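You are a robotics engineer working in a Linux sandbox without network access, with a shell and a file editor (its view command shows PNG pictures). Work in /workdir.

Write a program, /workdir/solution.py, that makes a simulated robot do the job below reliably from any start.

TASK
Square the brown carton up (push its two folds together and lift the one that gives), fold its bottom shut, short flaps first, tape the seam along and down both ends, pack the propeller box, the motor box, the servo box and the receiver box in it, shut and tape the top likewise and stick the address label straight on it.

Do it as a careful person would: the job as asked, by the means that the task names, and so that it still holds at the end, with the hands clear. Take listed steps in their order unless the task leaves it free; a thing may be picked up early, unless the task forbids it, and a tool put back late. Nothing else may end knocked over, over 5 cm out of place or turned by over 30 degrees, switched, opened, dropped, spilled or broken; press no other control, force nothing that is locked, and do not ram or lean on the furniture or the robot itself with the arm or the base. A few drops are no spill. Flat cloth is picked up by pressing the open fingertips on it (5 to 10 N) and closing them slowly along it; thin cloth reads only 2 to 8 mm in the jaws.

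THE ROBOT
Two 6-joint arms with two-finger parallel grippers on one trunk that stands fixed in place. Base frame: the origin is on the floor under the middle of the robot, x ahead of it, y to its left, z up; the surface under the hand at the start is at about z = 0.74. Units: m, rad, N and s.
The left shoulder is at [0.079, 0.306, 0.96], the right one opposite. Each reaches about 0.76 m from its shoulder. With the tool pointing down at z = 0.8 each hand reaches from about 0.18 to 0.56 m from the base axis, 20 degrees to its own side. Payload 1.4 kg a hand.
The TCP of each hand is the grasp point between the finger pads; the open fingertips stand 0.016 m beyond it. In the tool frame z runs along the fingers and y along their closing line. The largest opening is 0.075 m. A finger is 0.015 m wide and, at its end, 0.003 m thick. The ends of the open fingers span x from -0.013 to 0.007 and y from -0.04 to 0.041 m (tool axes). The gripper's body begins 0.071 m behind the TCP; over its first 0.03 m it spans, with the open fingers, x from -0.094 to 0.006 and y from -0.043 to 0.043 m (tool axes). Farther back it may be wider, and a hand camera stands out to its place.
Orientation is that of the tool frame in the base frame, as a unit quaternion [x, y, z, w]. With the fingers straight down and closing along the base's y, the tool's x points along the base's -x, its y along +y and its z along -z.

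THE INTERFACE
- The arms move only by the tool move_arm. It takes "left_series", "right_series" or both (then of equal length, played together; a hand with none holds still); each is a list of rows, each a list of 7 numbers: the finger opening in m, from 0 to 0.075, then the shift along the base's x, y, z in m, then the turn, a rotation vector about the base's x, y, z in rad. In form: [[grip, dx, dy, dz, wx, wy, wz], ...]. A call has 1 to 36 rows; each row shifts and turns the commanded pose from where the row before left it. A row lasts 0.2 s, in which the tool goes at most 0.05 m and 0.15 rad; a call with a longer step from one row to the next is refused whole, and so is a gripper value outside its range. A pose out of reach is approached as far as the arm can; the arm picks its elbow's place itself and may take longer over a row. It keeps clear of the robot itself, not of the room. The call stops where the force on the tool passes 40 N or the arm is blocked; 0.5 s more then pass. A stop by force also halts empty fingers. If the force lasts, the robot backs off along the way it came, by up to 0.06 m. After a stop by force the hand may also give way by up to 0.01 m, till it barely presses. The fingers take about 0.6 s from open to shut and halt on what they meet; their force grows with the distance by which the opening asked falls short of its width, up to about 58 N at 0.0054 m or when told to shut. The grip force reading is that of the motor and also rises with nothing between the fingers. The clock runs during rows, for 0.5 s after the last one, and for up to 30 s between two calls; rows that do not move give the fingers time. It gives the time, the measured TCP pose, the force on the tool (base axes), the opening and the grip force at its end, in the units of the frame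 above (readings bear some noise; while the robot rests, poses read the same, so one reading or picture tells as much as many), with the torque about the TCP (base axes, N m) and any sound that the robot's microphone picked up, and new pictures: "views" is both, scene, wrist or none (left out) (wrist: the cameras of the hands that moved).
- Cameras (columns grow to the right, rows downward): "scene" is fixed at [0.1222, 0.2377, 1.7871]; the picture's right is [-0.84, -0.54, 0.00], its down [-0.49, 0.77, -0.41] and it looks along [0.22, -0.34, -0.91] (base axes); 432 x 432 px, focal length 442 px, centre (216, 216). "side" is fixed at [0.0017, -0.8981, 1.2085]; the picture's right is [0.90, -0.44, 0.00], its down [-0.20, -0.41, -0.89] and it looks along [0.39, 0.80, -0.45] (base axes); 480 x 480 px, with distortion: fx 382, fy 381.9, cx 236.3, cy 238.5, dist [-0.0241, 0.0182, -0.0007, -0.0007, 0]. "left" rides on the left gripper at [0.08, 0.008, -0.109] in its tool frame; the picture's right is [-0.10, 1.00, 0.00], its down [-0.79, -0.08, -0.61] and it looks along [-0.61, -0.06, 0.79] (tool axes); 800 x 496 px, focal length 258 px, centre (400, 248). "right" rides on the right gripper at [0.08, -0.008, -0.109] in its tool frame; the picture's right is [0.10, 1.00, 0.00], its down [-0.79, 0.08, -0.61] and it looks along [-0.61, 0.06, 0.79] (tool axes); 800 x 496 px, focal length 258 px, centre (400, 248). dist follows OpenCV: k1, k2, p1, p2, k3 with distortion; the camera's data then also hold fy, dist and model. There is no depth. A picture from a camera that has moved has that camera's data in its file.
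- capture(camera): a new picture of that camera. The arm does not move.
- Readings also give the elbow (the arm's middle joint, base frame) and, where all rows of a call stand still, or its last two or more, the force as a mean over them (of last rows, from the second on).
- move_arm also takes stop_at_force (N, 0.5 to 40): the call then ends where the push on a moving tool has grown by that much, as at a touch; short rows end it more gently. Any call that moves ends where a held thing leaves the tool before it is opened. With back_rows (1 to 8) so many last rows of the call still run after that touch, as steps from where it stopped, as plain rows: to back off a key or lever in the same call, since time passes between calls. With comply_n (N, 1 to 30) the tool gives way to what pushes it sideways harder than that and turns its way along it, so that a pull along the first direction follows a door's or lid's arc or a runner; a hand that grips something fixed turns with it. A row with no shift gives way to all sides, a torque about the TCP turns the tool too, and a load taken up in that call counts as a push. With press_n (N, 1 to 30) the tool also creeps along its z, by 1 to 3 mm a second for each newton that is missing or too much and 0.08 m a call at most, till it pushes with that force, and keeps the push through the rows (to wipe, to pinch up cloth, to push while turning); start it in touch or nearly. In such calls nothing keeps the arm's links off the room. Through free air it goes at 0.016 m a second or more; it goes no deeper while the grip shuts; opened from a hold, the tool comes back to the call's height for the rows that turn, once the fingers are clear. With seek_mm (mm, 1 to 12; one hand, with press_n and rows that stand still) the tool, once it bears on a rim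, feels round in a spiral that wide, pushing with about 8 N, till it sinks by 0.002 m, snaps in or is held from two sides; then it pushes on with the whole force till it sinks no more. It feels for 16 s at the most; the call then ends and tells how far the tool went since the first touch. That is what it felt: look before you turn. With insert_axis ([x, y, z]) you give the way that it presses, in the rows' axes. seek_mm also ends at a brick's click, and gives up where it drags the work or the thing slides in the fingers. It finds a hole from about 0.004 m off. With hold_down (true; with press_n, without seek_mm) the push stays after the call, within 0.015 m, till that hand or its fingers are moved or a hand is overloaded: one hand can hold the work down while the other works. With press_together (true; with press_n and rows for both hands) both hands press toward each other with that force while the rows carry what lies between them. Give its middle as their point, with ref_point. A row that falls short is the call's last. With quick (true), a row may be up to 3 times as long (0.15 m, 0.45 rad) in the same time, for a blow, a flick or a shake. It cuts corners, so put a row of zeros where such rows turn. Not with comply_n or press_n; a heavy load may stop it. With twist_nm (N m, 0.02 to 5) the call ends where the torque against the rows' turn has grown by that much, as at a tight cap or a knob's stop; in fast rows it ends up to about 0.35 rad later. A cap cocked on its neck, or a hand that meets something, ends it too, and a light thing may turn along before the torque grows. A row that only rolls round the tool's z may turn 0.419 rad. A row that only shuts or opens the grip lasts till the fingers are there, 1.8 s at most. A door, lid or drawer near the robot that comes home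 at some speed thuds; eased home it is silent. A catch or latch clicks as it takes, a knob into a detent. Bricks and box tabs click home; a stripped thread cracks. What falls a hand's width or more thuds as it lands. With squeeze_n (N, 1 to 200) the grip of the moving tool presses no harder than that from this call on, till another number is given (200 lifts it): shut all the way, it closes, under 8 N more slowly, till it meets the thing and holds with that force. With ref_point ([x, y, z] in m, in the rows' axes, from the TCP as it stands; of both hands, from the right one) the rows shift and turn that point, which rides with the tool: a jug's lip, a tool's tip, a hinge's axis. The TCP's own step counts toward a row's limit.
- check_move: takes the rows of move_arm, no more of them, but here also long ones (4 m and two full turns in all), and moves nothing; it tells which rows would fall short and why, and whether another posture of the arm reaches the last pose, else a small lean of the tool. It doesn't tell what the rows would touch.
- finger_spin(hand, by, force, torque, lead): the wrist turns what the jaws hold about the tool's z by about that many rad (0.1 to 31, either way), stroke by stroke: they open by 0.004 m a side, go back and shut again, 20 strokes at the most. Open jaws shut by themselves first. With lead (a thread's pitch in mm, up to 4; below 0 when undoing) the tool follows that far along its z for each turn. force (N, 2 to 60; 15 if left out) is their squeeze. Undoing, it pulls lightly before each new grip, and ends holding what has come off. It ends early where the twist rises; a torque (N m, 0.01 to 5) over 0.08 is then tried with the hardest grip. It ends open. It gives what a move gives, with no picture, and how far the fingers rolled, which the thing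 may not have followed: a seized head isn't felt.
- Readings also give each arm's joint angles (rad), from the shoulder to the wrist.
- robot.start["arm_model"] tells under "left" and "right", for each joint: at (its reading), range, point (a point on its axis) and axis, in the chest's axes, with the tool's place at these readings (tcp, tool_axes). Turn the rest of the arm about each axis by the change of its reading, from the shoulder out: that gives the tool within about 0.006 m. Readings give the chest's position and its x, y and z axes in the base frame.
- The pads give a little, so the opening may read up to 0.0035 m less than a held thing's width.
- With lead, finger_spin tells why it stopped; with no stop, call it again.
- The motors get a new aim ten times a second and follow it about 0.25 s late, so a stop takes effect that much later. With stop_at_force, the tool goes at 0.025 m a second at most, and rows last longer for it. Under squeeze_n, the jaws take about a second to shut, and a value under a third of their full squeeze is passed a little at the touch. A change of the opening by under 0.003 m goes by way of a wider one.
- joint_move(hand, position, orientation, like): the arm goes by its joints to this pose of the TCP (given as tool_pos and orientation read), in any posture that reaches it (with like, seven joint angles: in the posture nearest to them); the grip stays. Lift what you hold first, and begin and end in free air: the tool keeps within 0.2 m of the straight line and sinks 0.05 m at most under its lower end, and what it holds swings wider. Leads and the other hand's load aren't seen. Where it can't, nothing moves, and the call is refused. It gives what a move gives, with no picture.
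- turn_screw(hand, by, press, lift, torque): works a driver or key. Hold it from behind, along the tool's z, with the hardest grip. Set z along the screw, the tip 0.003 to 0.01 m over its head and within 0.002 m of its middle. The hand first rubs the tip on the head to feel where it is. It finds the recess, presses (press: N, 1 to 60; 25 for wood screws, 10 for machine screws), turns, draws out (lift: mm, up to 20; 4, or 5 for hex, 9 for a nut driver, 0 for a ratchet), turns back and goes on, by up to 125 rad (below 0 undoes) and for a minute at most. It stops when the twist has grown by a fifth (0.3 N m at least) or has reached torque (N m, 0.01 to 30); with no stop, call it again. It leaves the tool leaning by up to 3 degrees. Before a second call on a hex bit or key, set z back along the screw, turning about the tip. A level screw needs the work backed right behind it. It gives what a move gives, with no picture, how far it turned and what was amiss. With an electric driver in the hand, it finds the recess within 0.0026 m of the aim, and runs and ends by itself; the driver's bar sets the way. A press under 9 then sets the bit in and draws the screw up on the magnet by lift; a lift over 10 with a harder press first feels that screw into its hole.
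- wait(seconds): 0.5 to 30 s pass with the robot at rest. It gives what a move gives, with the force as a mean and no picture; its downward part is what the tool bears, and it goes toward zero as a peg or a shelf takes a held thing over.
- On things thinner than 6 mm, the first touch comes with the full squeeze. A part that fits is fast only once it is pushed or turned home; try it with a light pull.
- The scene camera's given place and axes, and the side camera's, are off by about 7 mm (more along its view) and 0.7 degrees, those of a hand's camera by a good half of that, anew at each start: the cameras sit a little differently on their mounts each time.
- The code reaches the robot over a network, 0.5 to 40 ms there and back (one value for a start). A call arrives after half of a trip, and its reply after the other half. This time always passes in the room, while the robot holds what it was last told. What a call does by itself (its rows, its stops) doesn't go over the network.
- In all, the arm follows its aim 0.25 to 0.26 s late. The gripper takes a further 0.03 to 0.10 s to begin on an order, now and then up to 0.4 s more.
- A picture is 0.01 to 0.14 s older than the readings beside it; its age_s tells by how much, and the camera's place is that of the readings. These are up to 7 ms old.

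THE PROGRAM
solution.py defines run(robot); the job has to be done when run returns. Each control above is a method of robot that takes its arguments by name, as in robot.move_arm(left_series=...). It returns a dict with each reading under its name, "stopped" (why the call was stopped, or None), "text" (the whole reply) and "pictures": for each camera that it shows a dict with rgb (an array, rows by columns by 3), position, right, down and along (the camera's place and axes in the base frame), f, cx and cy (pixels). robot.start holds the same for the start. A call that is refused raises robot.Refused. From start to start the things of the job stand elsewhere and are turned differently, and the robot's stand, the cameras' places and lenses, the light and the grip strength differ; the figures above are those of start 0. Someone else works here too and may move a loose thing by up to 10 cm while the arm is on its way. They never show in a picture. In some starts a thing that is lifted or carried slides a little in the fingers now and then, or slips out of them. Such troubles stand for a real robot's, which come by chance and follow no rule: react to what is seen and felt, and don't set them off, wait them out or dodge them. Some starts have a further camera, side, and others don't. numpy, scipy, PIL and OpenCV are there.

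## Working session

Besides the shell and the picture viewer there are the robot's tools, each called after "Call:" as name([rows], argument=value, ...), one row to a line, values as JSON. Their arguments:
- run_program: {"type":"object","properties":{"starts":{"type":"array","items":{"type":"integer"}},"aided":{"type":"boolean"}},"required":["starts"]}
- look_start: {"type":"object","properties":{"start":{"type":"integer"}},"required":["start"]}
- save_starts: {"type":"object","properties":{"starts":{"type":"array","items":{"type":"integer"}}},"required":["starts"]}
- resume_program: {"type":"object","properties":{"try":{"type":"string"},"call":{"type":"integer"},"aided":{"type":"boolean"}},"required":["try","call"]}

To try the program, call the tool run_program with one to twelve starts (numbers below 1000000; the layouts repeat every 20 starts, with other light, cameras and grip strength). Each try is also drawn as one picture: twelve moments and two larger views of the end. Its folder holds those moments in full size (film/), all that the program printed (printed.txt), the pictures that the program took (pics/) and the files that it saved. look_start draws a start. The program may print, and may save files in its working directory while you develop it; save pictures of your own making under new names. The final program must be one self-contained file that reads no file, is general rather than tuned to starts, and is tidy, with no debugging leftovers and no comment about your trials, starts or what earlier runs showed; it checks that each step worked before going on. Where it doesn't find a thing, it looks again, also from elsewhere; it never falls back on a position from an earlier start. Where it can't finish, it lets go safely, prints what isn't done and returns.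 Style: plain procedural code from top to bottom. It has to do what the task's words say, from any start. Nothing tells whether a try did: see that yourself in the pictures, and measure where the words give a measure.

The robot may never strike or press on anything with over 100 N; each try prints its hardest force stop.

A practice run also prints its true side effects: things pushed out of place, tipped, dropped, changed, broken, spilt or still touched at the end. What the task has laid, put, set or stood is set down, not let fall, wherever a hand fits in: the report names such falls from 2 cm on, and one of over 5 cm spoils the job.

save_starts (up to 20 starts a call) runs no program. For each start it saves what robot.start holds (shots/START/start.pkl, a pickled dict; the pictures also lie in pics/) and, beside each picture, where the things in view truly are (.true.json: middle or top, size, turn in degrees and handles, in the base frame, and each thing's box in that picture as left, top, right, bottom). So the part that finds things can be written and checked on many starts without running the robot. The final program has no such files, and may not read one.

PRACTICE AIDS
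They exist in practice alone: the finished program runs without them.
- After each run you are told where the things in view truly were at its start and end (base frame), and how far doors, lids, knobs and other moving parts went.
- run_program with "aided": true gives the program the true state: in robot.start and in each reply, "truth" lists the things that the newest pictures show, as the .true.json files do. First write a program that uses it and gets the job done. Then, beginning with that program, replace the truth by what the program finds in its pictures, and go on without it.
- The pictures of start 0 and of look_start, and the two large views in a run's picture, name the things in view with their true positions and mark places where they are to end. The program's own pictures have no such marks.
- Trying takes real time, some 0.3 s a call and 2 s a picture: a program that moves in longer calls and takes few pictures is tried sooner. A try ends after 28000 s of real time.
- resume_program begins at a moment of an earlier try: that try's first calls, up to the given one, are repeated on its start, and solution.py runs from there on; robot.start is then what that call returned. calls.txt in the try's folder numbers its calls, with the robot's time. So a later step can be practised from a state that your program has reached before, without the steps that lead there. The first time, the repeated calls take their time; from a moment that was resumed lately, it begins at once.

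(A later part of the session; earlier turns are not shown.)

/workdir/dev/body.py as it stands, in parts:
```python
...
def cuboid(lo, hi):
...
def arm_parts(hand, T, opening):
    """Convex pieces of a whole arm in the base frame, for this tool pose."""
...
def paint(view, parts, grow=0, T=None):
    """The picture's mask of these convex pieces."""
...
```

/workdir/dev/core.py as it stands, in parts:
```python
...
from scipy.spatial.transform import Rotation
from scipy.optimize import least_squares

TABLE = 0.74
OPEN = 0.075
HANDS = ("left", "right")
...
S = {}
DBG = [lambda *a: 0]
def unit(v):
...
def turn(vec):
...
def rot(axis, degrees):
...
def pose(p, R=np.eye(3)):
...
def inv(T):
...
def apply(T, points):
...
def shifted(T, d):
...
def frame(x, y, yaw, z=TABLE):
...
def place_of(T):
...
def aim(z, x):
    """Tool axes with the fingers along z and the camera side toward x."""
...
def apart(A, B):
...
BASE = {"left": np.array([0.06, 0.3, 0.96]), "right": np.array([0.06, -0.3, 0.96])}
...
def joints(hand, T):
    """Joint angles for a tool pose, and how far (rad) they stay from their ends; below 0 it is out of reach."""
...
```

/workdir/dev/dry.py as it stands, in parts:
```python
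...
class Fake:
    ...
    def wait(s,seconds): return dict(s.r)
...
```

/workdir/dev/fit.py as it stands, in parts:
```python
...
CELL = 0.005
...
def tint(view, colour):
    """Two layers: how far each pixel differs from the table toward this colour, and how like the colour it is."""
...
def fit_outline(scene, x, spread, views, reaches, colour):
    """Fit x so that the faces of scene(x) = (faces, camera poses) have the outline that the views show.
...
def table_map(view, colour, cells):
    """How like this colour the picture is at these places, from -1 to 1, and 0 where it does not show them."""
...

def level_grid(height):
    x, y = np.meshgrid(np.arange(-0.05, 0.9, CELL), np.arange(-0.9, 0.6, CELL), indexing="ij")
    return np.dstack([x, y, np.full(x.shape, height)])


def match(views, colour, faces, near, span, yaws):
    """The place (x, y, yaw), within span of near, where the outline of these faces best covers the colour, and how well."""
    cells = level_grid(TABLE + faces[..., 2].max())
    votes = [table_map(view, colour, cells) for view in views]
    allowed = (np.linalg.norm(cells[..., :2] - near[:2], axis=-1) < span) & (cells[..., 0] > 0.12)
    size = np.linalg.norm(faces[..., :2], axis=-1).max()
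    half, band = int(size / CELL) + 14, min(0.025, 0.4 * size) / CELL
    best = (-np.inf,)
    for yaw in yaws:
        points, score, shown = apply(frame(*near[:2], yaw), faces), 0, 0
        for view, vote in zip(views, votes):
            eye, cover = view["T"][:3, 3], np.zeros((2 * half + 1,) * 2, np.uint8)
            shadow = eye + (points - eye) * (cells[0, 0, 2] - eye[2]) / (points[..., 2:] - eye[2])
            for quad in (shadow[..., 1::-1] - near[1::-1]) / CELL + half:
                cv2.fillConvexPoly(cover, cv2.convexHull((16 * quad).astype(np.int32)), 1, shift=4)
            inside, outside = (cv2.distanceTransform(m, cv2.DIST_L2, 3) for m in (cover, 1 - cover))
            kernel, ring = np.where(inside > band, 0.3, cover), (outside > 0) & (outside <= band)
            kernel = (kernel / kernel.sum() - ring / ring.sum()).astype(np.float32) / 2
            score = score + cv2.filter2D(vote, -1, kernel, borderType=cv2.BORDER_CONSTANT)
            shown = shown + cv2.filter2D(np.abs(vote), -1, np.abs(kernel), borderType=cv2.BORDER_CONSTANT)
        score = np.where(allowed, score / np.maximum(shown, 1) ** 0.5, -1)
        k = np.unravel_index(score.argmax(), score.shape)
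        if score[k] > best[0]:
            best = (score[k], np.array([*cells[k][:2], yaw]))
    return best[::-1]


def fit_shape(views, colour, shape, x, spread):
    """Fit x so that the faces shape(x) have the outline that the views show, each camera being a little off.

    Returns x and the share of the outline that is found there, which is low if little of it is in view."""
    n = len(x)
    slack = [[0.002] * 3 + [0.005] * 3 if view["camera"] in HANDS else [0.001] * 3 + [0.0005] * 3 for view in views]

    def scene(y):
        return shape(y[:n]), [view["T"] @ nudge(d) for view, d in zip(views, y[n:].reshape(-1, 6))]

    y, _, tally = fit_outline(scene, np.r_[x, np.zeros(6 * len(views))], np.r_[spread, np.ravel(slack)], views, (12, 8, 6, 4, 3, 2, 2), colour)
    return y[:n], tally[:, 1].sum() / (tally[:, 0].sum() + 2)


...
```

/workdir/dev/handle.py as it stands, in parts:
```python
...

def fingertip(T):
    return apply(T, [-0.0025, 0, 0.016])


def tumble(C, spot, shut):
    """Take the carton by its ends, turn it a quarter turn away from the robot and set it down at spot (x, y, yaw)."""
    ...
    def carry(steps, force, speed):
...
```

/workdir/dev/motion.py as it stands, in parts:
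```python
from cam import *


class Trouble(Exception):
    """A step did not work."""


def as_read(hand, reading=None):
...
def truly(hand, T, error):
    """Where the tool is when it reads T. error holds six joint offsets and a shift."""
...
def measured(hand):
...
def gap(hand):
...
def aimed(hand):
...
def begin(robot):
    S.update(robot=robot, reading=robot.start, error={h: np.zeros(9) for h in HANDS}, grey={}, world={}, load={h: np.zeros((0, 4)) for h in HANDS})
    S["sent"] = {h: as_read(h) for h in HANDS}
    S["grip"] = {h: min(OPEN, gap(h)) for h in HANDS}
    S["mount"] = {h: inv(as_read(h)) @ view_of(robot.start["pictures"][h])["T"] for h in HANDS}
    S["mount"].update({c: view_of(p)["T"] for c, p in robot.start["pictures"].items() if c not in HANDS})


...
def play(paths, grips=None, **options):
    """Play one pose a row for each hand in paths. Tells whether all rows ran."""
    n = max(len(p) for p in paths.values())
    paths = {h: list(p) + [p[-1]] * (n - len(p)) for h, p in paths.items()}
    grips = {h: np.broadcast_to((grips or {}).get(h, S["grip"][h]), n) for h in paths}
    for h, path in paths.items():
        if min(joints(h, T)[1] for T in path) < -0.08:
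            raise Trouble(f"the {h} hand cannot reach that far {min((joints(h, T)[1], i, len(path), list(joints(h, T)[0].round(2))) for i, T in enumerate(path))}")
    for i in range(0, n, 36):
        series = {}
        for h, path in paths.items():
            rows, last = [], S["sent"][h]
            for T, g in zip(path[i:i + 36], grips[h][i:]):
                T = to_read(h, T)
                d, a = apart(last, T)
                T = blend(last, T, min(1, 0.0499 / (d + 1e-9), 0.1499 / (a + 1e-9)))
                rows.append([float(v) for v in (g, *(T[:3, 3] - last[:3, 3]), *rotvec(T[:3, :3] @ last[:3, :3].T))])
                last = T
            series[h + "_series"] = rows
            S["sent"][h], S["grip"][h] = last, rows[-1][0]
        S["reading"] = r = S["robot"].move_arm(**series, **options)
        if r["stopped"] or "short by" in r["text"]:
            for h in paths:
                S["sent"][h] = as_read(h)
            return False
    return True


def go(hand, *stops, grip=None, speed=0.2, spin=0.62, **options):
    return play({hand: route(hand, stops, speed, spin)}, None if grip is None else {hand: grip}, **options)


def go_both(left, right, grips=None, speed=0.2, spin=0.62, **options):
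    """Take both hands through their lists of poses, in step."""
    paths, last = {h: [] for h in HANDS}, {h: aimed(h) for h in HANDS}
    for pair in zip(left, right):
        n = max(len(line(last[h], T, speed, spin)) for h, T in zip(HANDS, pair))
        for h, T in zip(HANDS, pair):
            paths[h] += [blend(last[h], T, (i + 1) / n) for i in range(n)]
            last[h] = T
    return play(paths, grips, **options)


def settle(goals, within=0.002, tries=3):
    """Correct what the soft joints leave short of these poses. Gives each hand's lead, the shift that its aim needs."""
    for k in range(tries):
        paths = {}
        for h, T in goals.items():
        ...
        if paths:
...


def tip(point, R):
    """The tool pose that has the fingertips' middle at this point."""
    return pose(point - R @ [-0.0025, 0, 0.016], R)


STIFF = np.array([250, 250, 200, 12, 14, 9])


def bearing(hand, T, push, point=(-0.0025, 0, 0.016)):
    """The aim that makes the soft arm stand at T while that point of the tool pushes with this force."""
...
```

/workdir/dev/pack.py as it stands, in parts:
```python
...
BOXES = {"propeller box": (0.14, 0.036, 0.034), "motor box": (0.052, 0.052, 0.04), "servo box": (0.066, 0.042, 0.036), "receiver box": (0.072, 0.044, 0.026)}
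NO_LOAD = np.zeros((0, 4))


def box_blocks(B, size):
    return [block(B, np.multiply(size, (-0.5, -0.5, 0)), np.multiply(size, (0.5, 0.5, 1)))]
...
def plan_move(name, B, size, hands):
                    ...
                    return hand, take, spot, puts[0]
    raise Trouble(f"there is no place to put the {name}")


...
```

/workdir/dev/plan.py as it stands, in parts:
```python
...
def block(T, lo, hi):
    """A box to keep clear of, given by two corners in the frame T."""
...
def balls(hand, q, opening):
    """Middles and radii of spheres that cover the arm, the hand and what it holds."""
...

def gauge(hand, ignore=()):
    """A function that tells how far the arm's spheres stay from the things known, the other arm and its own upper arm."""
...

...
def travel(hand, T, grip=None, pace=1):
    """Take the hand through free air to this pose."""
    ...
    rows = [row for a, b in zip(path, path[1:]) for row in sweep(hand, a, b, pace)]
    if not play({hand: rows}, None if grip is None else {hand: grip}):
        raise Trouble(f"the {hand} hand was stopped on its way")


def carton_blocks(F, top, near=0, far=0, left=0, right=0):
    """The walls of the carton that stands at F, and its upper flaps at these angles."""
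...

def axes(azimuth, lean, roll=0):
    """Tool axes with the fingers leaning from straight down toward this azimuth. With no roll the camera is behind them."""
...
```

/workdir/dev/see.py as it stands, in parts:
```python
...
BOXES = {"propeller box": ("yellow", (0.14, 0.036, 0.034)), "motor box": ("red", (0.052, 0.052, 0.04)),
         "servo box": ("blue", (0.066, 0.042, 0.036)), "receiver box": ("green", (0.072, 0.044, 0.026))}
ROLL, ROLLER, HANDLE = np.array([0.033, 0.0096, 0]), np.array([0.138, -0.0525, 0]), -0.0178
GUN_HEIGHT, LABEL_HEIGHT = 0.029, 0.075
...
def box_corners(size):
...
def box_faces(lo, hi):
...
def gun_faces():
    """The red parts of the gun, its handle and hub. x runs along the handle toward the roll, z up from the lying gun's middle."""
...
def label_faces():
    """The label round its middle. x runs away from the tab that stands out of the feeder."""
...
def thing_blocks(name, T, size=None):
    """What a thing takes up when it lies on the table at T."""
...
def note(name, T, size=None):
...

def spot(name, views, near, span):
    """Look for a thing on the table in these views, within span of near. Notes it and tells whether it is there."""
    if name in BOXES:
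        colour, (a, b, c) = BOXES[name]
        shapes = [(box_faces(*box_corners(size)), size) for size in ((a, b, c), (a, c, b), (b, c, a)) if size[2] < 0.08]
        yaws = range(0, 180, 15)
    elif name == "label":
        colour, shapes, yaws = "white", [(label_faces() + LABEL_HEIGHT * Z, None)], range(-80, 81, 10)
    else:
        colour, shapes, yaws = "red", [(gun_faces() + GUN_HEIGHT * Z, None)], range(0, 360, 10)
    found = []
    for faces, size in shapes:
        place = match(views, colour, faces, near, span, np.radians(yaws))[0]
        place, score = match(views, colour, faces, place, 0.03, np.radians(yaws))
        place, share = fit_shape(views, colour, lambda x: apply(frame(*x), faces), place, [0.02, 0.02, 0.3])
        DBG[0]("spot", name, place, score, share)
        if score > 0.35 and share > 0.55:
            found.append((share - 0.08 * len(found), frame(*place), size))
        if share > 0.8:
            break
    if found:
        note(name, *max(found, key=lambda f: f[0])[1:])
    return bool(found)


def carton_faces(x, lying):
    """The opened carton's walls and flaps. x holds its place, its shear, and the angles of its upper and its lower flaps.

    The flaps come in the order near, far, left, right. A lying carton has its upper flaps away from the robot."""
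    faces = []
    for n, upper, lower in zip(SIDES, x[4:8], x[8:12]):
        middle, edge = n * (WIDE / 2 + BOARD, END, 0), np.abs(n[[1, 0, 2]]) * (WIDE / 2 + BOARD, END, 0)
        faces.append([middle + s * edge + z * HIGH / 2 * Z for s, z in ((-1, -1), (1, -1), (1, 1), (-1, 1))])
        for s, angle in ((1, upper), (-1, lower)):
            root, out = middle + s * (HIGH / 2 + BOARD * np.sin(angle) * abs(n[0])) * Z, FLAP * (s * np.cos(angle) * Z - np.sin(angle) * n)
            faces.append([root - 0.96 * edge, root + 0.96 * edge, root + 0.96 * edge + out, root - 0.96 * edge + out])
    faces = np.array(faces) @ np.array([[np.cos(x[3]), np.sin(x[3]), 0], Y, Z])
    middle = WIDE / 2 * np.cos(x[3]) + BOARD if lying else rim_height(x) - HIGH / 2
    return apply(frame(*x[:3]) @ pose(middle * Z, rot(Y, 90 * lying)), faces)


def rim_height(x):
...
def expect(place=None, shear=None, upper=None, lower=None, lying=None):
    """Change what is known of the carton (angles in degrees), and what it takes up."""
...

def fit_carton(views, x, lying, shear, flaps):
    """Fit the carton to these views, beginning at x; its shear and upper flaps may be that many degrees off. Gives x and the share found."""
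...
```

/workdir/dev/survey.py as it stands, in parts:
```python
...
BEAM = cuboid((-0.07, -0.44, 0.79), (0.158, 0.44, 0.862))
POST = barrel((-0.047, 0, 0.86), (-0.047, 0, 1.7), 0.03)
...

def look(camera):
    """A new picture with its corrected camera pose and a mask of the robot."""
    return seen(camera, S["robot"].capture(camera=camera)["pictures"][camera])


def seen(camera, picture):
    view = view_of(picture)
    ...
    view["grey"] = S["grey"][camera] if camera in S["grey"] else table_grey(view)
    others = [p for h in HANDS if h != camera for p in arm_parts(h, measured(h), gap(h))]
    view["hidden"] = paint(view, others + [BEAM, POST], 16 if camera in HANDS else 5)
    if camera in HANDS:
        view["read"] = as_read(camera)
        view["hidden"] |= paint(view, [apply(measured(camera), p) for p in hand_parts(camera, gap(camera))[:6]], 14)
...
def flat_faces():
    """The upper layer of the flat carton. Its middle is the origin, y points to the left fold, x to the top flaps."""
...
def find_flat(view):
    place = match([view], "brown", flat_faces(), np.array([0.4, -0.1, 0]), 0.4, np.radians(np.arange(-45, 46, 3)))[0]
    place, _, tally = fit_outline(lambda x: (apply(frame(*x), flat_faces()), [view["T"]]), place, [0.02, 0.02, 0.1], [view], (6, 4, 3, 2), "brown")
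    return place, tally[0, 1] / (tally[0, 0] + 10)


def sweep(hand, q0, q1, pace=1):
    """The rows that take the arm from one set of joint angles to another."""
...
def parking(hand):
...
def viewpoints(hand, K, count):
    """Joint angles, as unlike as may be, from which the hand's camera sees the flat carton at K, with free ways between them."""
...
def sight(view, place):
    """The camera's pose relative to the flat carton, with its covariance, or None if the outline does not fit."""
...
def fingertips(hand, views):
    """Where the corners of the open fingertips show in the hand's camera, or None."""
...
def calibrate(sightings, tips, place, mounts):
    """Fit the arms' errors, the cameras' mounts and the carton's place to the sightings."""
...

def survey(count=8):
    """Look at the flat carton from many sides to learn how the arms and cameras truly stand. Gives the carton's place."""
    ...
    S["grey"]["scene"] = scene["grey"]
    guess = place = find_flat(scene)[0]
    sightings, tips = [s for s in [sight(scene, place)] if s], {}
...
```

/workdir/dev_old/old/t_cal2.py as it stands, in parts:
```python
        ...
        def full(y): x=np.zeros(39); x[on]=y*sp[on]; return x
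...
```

```bash
cd /workdir/dev; python3 - <<'E'
s=open('motion.py').read()
s=s.replace('''    S.update(robot=robot, reading=robot.start, error={h: np.zeros(9) for h in HANDS}, grey={}, world={}, load={h: np.zeros((0, 4)) for h in HANDS})
''','''    S.update(robot=robot, reading=robot.start, error={h: np.zeros(9) for h in HANDS}, grey={}, world={}, things={}, held={}, heard="")
    S["load"] = {h: NO_LOAD for h in HANDS}
''')
s=s.replace('''class Trouble(Exception):''','''NO_LOAD = np.zeros((0, 4))


class Trouble(Exception):''').replace("from cam import *\n\n\nNO_LOAD","from cam import *\n\nNO_LOAD")
s=s.replace(''' {min((joints(h, T)[1], i, len(path), list(joints(h, T)[0].round(2))) for i, T in enumerate(path))}")''','''")''')
s=s.replace('''        if r["stopped"] or "short by" in r["text"]:
            for h in paths:
                S["sent"][h] = as_read(h)
            return False
    return True
''','''        S["heard"] += str(r.get("heard"))
        if r["stopped"] or "short by" in r["text"]:
            for h in paths:
                S["sent"][h] = as_read(h)
            raise Trouble(r["stopped"] or "an arm fell short")
''').replace('''    """Play one pose a row for each hand in paths. Tells whether all rows ran."""''','''    """Play one pose a row for each hand in paths."""''')
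s=s.replace("    return play({hand: route","    play({hand: route").replace("    return play(paths, grips, **options)","    play(paths, grips, **options)")
s=s.replace('''def settle(''','''def pause(seconds):
    S["reading"] = S["robot"].wait(seconds=seconds)


def settle(''')
s=s.replace('''STIFF = np''','''def fingertip(T):
    return apply(T, TIP)


STIFF = np''').replace("R @ [-0.0025, 0, 0.016], R)","R @ TIP, R)").replace("point=(-0.0025, 0, 0.016)","point=TIP").replace("NO_LOAD = np.zeros((0, 4))\n","NO_LOAD = np.zeros((0, 4))\nTIP = np.array([-0.0025, 0, 0.016])\n")
open('motion.py','w').write(s)

s=open('plan.py').read()
s=s.replace('''    if not play({hand: rows}, None if grip is None else {hand: grip}):
        raise Trouble(f"the {hand} hand was stopped on its way")
''','''    play({hand: rows}, None if grip is None else {hand: grip})
''')
a=s.index('def carton_blocks'); b=s.index('def axes')
s=s[:a]+'''def furnish(K):
    """Note the table, the robot's stand and the leaflet behind the place where the flat carton lies."""
    S["world"]["table"] = [block(np.eye(4), (-1, -2, 0.5), (2, 2, TABLE))]
    S["world"]["room"] = [block(np.eye(4), BEAM[0], BEAM[-1]), block(np.eye(4), (-0.08, -0.03, 0.8), (-0.015, 0.03, 1.8)),
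                          block(K @ pose([0.255, 0, 0], rot(Y, 18)), (0, -0.3, 0), (0.2, 0.3, 0.36))]


'''+s[b:]
a=s.index('def gauge'); b=s.index('def way')
s=s[:a]+'''def corners_of(blocks):
    return [apply(inv(T), cuboid(-half, half)) for T, half in blocks]


def clearance(blocks):
    """A function that tells how far points stay from these blocks."""
    frames, halves = np.array([b[0][:3] for b in blocks]), np.array([b[1] for b in blocks])

    def distance(points):
        d = np.abs((points @ frames[:, :, :3].reshape(-1, 3).T).reshape(len(points), -1, 3) + frames[:, :, 3]) - halves
        return (np.linalg.norm(np.maximum(d, 0), axis=2) + np.minimum(d.max(2), 0)).min(1)

    return distance


def world_without(*names):
    return [b for name, blocks in S["world"].items() if name not in names for b in blocks]


def gauge(hand, ignore=()):
    """A function that tells how far the arm's spheres stay from the things known, the other arm and its own upper arm."""
    other, from_things = HANDS[hand == "left"], clearance(world_without(*ignore))
    centres, sizes = balls(other, joints(other, aimed(other))[0], gap(other))

    def distance(points, radii):
        d = from_things(points)
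        if other not in ignore:
            d = np.minimum(d, (np.linalg.norm(points[:, None] - centres, axis=2) - sizes).min(1))
        upper = np.vstack([points[-3:], BASE[hand], BASE[hand] - 0.06 * Z])
        d[:-10] = np.minimum(d[:-10], np.linalg.norm(points[:-10, None] - upper, axis=2).min(1) - 0.05)
        return d - radii

    return distance


'''+s[b:]
open('plan.py','w').write(s)

s=open('fit.py').read()
s=s.replace('''def level_grid(height):
    x, y = np.meshgrid(np.arange(-0.05, 0.9, CELL), np.arange(-0.9, 0.6, CELL), indexing="ij")
    return np.dstack([x, y, np.full(x.shape, height)])
''','''def level_grid(middle, span, height):
    x, y = np.meshgrid(*[c + np.arange(-span, span, CELL) for c in middle[:2]], indexing="ij")
    return np.dstack([x, y, np.full(x.shape, height)])
''')
s=s.replace('''    cells = level_grid(TABLE + faces[..., 2].max())
    votes = [table_map(view, colour, cells) for view in views]
    allowed = (np.linalg.norm(cells[..., :2] - near[:2], axis=-1) < span) & (cells[..., 0] > 0.12)
    size = np.linalg.norm(faces[..., :2], axis=-1).max()
    half, band = int(size / CELL) + 14, min(0.025, 0.4 * size) / CELL
''','''    size = np.linalg.norm(faces[..., :2], axis=-1).max()
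    half, band = int(size / CELL) + 14, min(0.025, 0.4 * size) / CELL
    cells = level_grid(near, span + half * CELL, TABLE + faces[..., 2].max())
    votes = [table_map(view, colour, cells) for view in views]
    allowed = (np.linalg.norm(cells[..., :2] - near[:2], axis=-1) < span) & (np.abs(cells[..., :2] - (0.42, -0.1)) < (0.36, 0.68)).all(-1)
''')
s=s.replace('''    Returns x and the share of the outline that is found there, which is low if little of it is in view."""''','''    Returns x, the share of the outline in view that is found there, and how far x may be off."""''')
s=s.replace("    y, _, tally = fit_outline(scene, np.r_[x,","    y, C, tally = fit_outline(scene, np.r_[x,").replace("(tally[:, 0].sum() + 2)\n","(tally[:, 0].sum() + 2), np.sqrt(np.diag(C))[:n]\n")
open('fit.py','w').write(s)

s=open('survey.py').read()
s=s.replace('''    others = [p for h in HANDS if h != camera for p in arm_parts(h, measured(h), gap(h))]
    view["hidden"] = paint(view, others + [BEAM, POST], 16 if camera in HANDS else 5)
''','''    others = [p for h in HANDS if h != camera for p in arm_parts(h, measured(h), gap(h))]
    loads = [apply(measured(h), cuboid(b[:3] - b[3], b[:3] + b[3])) for h in HANDS for b in S["load"][h]]
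    view["hidden"] = paint(view, others + loads * hide_loads + [BEAM, POST], 16 if camera in HANDS else 5)
''').replace('def look(camera):','def look(camera, hide_loads=True):').replace('["pictures"][camera])\n','["pictures"][camera], hide_loads)\n').replace('def seen(camera, picture):','def seen(camera, picture, hide_loads=True):')
a=s.index('def survey(')
s=s[:a]+'''def table_edges(views, place):
    """The lines that bound the grey table round the flat carton, as rows (nx, ny, offset)."""
    cells = level_grid(place, 0.6, TABLE)
    grey = (sum(table_map(view, "table", cells) for view in views) > 0.3) & (cells[..., 0] < 0.72)
    own = (np.abs(apply(inv(frame(*place)), cells)[..., :2]) < (0.145, 0.215)).all(-1)
    labels = cv2.connectedComponents(cv2.morphologyEx((grey | own).astype(np.uint8), cv2.MORPH_OPEN, np.ones((5, 5))))[1]
    return ConvexHull(cells[labels == np.median(labels[own])][:, :2]).equations


def survey():
    """Look at the flat carton from many sides to learn how the arms and cameras truly stand. Gives the carton's place."""
    mounts = dict(S["mount"])
    go_both([parking("left")], [parking("right")], {h: OPEN for h in HANDS})
    scene = look("scene")
    S["grey"]["scene"] = scene["grey"]
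    guess = place = first = find_flat(scene)[0]
    sightings, tips, views = [s for s in [sight(scene, place)] if s], {}, [scene]
    for hand in HANDS:
        own = []
        for q in viewpoints(hand, frame(*place), 8):
            play({hand: sweep(hand, joints(hand, aimed(hand))[0], q)})
            own.append(look(hand))
            found = sight(own[-1], place)
            if found:
                sightings.append(found)
                place = calibrate(sightings, tips, guess, mounts)[0]
        S["grey"][hand] = np.median([v["grey"] for v in own], 0)
        tips[hand] = fingertips(hand, own)
        views += own
        play({hand: sweep(hand, joints(hand, aimed(hand))[0], joints(hand, parking(hand))[0])})
    place, misfit = calibrate(sightings, tips, guess, mounts)
    good = [s[0] for s, m in zip(sightings, misfit) if m < 3]
    moved = np.linalg.norm((find_flat(dict(look("scene"), T=scene["T"]))[0] - first) * (1, 1, 0.2))
    DBG[0]("survey", place, misfit, moved)
    if min(good.count(hand) for hand in HANDS) < 4 or moved > 0.006:
        S["error"], S["mount"] = {h: np.zeros(9) for h in HANDS}, mounts
        raise Trouble("the pictures of the flat carton do not agree")
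    for view in views:
        c = view["camera"]
        view["T"] = truly(c, view["read"], S["error"][c]) @ S["mount"][c] if c in HANDS else S["mount"][c]
    S["edges"] = table_edges(views, place)
    return place
'''
s=s.replace("guess = place = first = find_flat(scene)[0]","guess = place = find_flat(scene)").replace('T=scene["T"]))[0] - first)','T=scene["T"])) - guess)')
s=s.replace('''    place, _, tally = fit_outline(lambda x: (apply(frame(*x), flat_faces()), [view["T"]]), place, [0.02, 0.02, 0.1], [view], (6, 4, 3, 2), "brown")
    return place, tally[0, 1] / (tally[0, 0] + 10)
''','''    return fit_outline(lambda x: (apply(frame(*x), flat_faces()), [view["T"]]), place, [0.02, 0.02, 0.1], [view], (6, 4, 3, 2), "brown")[0]
''')
open('survey.py','w').write(s)
s=open('core.py').read()
s=s.replace("from scipy.optimize import least_squares\n","from scipy.spatial import ConvexHull\n")
open('core.py','w').write(s)

s=open('see.py').read()
a=s.index('def spot('); b=s.index('def carton_faces')
s=s[:a]+'''def spot(name, views, near, span):
    """Look for a thing on the table in these views, within span of near. Notes it and tells whether it is there."""
    if name in BOXES:
        colour, (a, b, c) = BOXES[name]
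        sizes = sorted({(a, b, c), (a, c, b), (b, c, a)}, key=lambda size: size != S["things"].get(name, (None, (a, b, c)))[1])
        shapes = [(box_faces(*box_corners(size)), size, range(-45, 45, 15) if size[0] == size[1] else range(-90, 90, 15)) for size in sizes if size[2] < 0.08]
    elif name == "label":
        colour, shapes = "white", [(label_faces() + LABEL_HEIGHT * Z, None, range(-80, 81, 10))]
    else:
        colour, shapes = "red", [(gun_faces() + GUN_HEIGHT * Z, None, range(-180, 180, 10))]
    alike = corners_of(S["world"].get({"motor box": "gun", "gun": "motor box"}.get(name), []))
    views = [dict(view, hidden=view["hidden"] | paint(view, alike, 3)) for view in views]
    found = []
    for faces, size, yaws in shapes:
        yaws = np.radians(yaws) + near[2]
        place, score = match(views, colour, faces, match(views, colour, faces, near, span, yaws)[0], 0.03, yaws)
        place, share, doubt = fit_shape(views, colour, lambda x: apply(frame(*x), faces), place, [0.02, 0.02, 0.3])
        DBG[0]("spot", name, place, score, share, doubt)
        if score > 0.35 and share > 0.55 and (doubt < (0.004, 0.004, 0.08)).all():
            found.append((share - 0.15 * bool(found), frame(*place), size))
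        if share > 0.7:
            break
    if found:
        note(name, *max(found, key=lambda f: f[0])[1:])
    return bool(found)


def vantage(hand, target, distance, elsewhere=0):
    """A pose from which the hand's camera sees the target without hiding it from the scene camera."""
    chance, clear, home = np.random.default_rng(elsewhere), gauge(hand), joints(hand, parking(hand))[0]
    ray, now, best = unit(S["mount"]["scene"][:3, 3] - target), (aimed(hand) @ S["mount"][hand])[:3, 3], (-np.inf, parking(hand))
    for _ in range(600):
        azimuth, slope, roll, down, far = chance.uniform([0, 20, 0, 5, 0.85], [360, 60, 360, 25, 1.25])
        d = rot(Z, azimuth) @ rot(Y, slope) @ Z * distance * far
        T = pose(target + d, aim(-d, Z) @ rot(Z, roll) @ rot(X, -down)) @ inv(S["mount"][hand])
        q, room = joints(hand, T)
        if room > 0.15 and np.linalg.norm(target + d - now) > 0.12 * bool(elsewhere):
            points, radii = balls(hand, q, OPEN)
            aside = (np.linalg.norm(np.cross(points - target, ray), axis=1) - radii).min()
            score = 6 * min(clear(points, radii).min(), 0.06) + min(aside, distance / 2) - 0.02 * np.linalg.norm(q - home)
            best = max(best, (score, T), key=lambda b: b[0])
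    return best[1]


def find(names, near):
    """Look for these things round a place, and again from elsewhere and farther off till they are found."""
    for k, side in enumerate((0, 0, 0.2, -0.2, 0.45, -0.45)):
        target = np.array([near[0], np.clip(near[1] + side, -0.6, 0.4), TABLE])
        hand = HANDS[int(target[1] < -0.08)]
        travel(hand, vantage(hand, target, 0.3 + 0.02 * k, k))
        views = [look("scene"), look(hand)]
        names = [name for name in names if not spot(name, views, np.r_[target[:2], 0], 0.3)]
        if not names:
            return
    raise Trouble(f"the {names[0]} is not found")


'''+s[b:]
s=s.replace('''    faces = np.array(faces) @ np.array([[np.cos(x[3]), np.sin(x[3]), 0], Y, Z])
''','''    faces = np.array(faces) @ np.array([[np.cos(x[3]), np.sin(x[3]), 0], Y, Z]) * (1, 1 - 0.026 * np.sin(x[3]) ** 2, 1)
''')
a=s.index('def fit_carton')
s=s[:a]+'''def fit_carton(views, x, shear, flaps):
    """Fit the carton to these views, beginning at x; its shear and upper flaps may be that many degrees off."""
    taped = np.abs(x[4:] - np.pi / 2) < 0.1
    spread = np.r_[0.03, 0.03, 0.2, np.radians(np.r_[shear, np.where(taped, 0.3, [flaps] * 4 + [2] * 4)])]
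    shape = lambda x: carton_faces(x, S["lying"])
    best = fit_shape(views, "brown", shape, x, spread)
    if best[1] < 0.75:
        place = match(views[:1], "brown", shape(np.r_[0, 0, 0, x[3:]]) - TABLE * Z, x[:3], 0.18, x[2] + np.radians(np.arange(-42, 43, 6)))[0]
        best = max(best, fit_shape(views, "brown", shape, np.r_[place, x[3:]], spread), key=lambda f: f[1])
    return best


def see_carton(shear=2, flaps=3, others=()):
    """Measure the carton from three sides. others are further states that it may be in. Gives the views."""
    for k in range(3):
        for hand in HANDS:
            travel(hand, vantage(hand, np.r_[S["carton"][:2], TABLE + 0.08], 0.38, k))
        views, best = [look(camera) for camera in ("scene", *HANDS)], (None, 0)
        for x in (S["carton"], *others):
            if best[1] < 0.75:
                best = max(best, fit_carton(views, x, shear, flaps), key=lambda f: f[1])
        DBG[0]("carton", *best)
        if best[1] > 0.55:
            S["carton"] = best[0]
            expect()
            return views
    raise Trouble("the carton is not found as it should be")


def check_unmoved():
    """Make sure that no bare table shows where the carton should be."""
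    view = look("scene")
    inside = cv2.erode(paint(view, carton_faces(S["carton"], S["lying"])), np.ones((5, 5))) > view["hidden"]
    bare = cv2.morphologyEx((inside & (tint(view, "table")[..., 1] > 0.5)).astype(np.uint8), cv2.MORPH_OPEN, np.ones((3, 3))).sum()
    DBG[0]("bare", bare)
    if bare > 80:
        raise Trouble("the carton has moved")


def carton_frame():
    """The standing carton's frame on the table, and the height of its upper hinges."""
    return frame(*S["carton"][:3]), rim_height(S["carton"])
'''
open('see.py','w').write(s)
E
cat > carry.py <<'E'
from see import *

WORK_GRIP = (0, -10, 0)


def hold_pose(name, size, flip, lean, tilt):
    """The tool's pose on a box or the gun that lies at the origin."""
    if name == "gun":
        point = [-0.075 if flip else -0.052, HANDLE, GUN_HEIGHT - 0.003]
    else:
        point = [0, 0, max(size[2] - 0.008, 0.024 + 0.0004 * abs(tilt))]
    return pose(point, rot(Z, flip) @ rot(X, tilt) @ rot(Y, lean) @ aim(-Z, X))


def opening_for(name, size):
    return OPEN if name == "gun" else min(OPEN, size[1] + 0.026)


def holds(hand, name, T, size, flips=None, leans=(0, 8, -8), tilts=(0, 6, -6), room=0.06):
    """The holds (flip, lean, tilt) by which the hand gets at the thing at T, the best first."""
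    distance, found = gauge(hand, ("table", name, *HANDS)), []
    for flip in flips or range(0, 360, 90 if size and size[0] == size[1] else 180):
        for lean in leans:
            for tilt in tilts:
                low = T @ hold_pose(name, size, flip, lean, tilt)
                (q, below), (_, above) = joints(hand, low), joints(hand, shifted(low, 0.05 * Z))
                clear = distance(*balls(hand, q, opening_for(name, size))).min() if min(below, above) > room else -1
                if clear > 0.002:
                    found.append((abs(lean) / 2 + abs(tilt) - 500 * min(clear, 0.025) - 20 * min(below, 0.3), flip, lean, tilt))
                    break
    return [hold[1:] for hold in sorted(found)]


def ready_holds(name, T, size, room=0.06):
    """The holds by which the right hand can take a thing to work with it."""
    return holds("right", name, T, size, *[[v] for v in WORK_GRIP] * (name == "gun"), room=room)


def footprint(name, size):
    """Points on the outline of a thing that lies at the origin."""
    rims = [c[[0, 2, 6, 4]] for c in corners_of(thing_blocks(name, np.eye(4), size))]
    return np.vstack([np.linspace(rim, np.roll(rim, 1, 0), 4)[1:].reshape(-1, 3) for rim in rims]) + 0.02 * Z


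def free_spots(name, size):
    """Poses on the table where a thing is clear of everything and of the room kept for the carton, the handiest first."""
    distance, rim, found = clearance(world_without("table", name) + S["zones"]), footprint(name, size), []
    spots = np.array([[x, y, TABLE] for x in np.arange(0.2, 0.62, 0.02) for y in np.arange(-0.7, 0.45, 0.02)])
    spots = spots[np.linalg.norm(spots[:, :2] - BASE["right"][:2], axis=1) < 0.62]
    for yaw in np.radians(range(-10, 91, 10) if name == "gun" else range(0, 180, 30)):
        points = spots[:, None] + rim @ turn(yaw * Z).T
        inside = -(points[..., :2] @ S["edges"][:, :2].T + S["edges"][:, 2]).max((1, 2))
        keep = inside > (-0.03 if name == "gun" else 0.01)
        clear = distance(points[keep].reshape(-1, 3)).reshape(-1, len(rim)).min(1)
        far = np.maximum(np.linalg.norm(spots[keep, :2] - BASE["right"][:2], axis=1), 0.44)
        cost = far / 3 - np.minimum(clear, 0.05) - np.minimum(inside[keep], 0.03) + 0.02 * np.linalg.norm(spots[keep] - S["things"][name][0][:3, 3], axis=1)
        found += [(c, x, y, yaw) for c, (x, y, _), room in zip(cost, spots[keep], clear) if room > 0.018]
    return [frame(*spot[1:]) for spot in sorted(found)]


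def holding(hand):
    """The name of what the hand holds. Notes it as lost if the jaws have shut on nothing."""
    if hand in S["held"] and gap(hand) < 0.012:
        name = S["held"].pop(hand)[0]
        S["things"][name] = frame(*measured(hand)[:2, 3], 0), S["things"][name][1]
        S["load"][hand] = NO_LOAD
    return S["held"].get(hand, [None])[0]


def where(name):
    """A thing's pose on the table and its size; it is looked for first if it was lost."""
    if name not in S["world"]:
        find([name], S["things"][name][0][:2, 3])
    return S["things"][name]


def take(hand, name, hold):
    """Pick a thing up by this hold. Tells whether it still lay there when the hand came."""
    T, size = S["things"][name]
    grip = hold_pose(name, size, *hold)
    above = shifted(T @ grip, 0.05 * Z)
    travel(hand, above, opening_for(name, size))
    lead = settle({hand: above})[hand]
    if not spot(name, [look(hand)], place_of(T), 0.04):
        del S["world"][name]
        return False
    off, turned = apart(T, S["things"][name][0])
    if off > 0.015 or turned > 0.2 or S["things"][name][1] != size:
        return False
    low = S["things"][name][0] @ grip
    go(hand, shifted(low, lead + 0.035 * Z), speed=0.08)
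    lead = settle({hand: shifted(low, 0.035 * Z)})[hand]
    go(hand, shifted(low, lead), speed=0.08)
    lead = settle({hand: low})[hand]
    go(hand, aimed(hand), grip=0, squeeze_n=200 if name == "gun" else 20)
    DBG[0]("shut", name, gap(hand))
    if abs(gap(hand) - (size[1] if size else 0.023)) > 0.007:
        go(hand, aimed(hand), aimed(hand), aimed(hand), grip=opening_for(name, size))
        raise Trouble(f"the jaws have missed the {name}")
    del S["world"][name]
    if name == "gun":
        load = GUN_BALLS + (0, 0, GUN_HEIGHT, 0)
    else:
        load = np.array([[x * (size[0] - size[1]), 0, size[2] / 2, 0.6 * size[1]] for x in np.linspace(-0.5, 0.5, 4)])
    grip = hold_pose(name, size, *hold[:2], 0)
    S["held"][hand], S["load"][hand] = (name, hold, grip), np.c_[apply(inv(grip), load[:, :3]), load[:, 3]]
    go(hand, shifted(low, lead + 0.05 * Z), speed=0.08)
    if not holding(hand):
        raise Trouble(f"the {name} has slipped out")
    return True


def release(hand, low, lead):
    """Lower what the hand holds till the tool is at low, and open the jaws. Gives the hand's lead."""
    name = holding(hand)
    if not name:
        raise Trouble(f"the {hand} hand has lost its load")
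    go(hand, shifted(low, lead + 0.008 * Z), speed=0.06)
    lead = settle({hand: shifted(low, 0.008 * Z)})[hand]
    go(hand, shifted(low, lead - 0.003 * (name == "gun") * Z), speed=0.04)
    go(hand, aimed(hand), aimed(hand), aimed(hand), grip=min(OPEN, gap(hand) + (0.03 if name == "gun" else 0.013)))
    del S["held"][hand]
    S["load"][hand] = NO_LOAD
    return lead


def put(hand, T, hold=None):
    """Set what the hand holds down on the table at T."""
    name, taken, grip = S["held"][hand]
    size = S["things"][name][1]
    low = T @ (grip if name == "gun" and not hold else hold_pose(name, size, *(hold or taken)))
    above = shifted(low, 0.05 * Z)
    travel(hand, above, pace=0.7)
    release(hand, low, settle({hand: above})[hand])
    note(name, T, size)
    go(hand, shifted(above, 0.02 * Z), speed=0.1)


def plan_move(name):
    """A hand, its hold on a thing, a free spot where the right hand can take it up for work, and the hold there."""
    T, size = where(name)
    tilts = (0, 6, -6) if name == "gun" else (0, 8, -8, 16, -16, 24, -24)
    takes = [(hand, hold) for hand in HANDS for hold in holds(hand, name, T, size, None, (0, 10, -10, 20, -20), tilts)[:4]]
    spots = free_spots(name, size)
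    for most in (8, 24):
        for goal in spots:
            if ready_holds(name, goal, size, 0.18):
                for hand, hold in takes:
                    puts = abs(hold[2]) <= most and holds(hand, name, goal, size, hold[:1] * (name == "gun"), hold[1:2], tilts[:1 + 2 * (name != "gun")])
                    if puts:
                        return hand, hold, goal, puts[0]
    raise Trouble(f"there is no place to put the {name}")


def move(name):
    """Take a thing to a free spot."""
    for _ in range(4):
        hand, hold, goal, there = plan_move(name)
        DBG[0]("move", name, hand, hold, place_of(goal), there)
        if take(hand, name, hold):
            put(hand, goal, there)
            if not spot(name, [look(hand)], place_of(goal), 0.06):
                del S["world"][name]
            return travel(hand, parking(hand))
    raise Trouble(f"the {name} is never where it was")


def fetch(name):
    """Get a thing into the right hand, ready for work, by way of a handier spot if need be."""
    for _ in range(6):
        if holding("right") == name:
            return
        options = ready_holds(name, *where(name))
        if options:
            take("right", name, options[0])
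        else:
            move(name)
    raise Trouble(f"the {name} cannot be picked up")
E
python3 - <<'E'
s=open('/workdir/dev/carry.py').read()
s=s.replace('WORK_GRIP = (0, -10, 0)\n','''WORK_GRIP = (0, -10, 0)
GUN_BALLS = np.array([*[[*(ROLL + rot(Z, a) @ (0.028 * X)), 0.031] for a in range(0, 360, 60)], [*ROLLER, 0.029], [0.1, -0.03, 0, 0.029],
                      [0.07, -0.03, 0, 0.029], [-0.005, -0.025, -0.015, 0.022], [-0.005, 0.003, -0.015, 0.022],
                      *[[h, HANDLE, 0, 0.018] for h in (-0.138, -0.105, -0.072, -0.04)]])
''')
open('/workdir/dev/carry.py','w').write(s)
E
```

```text
(no output)
```

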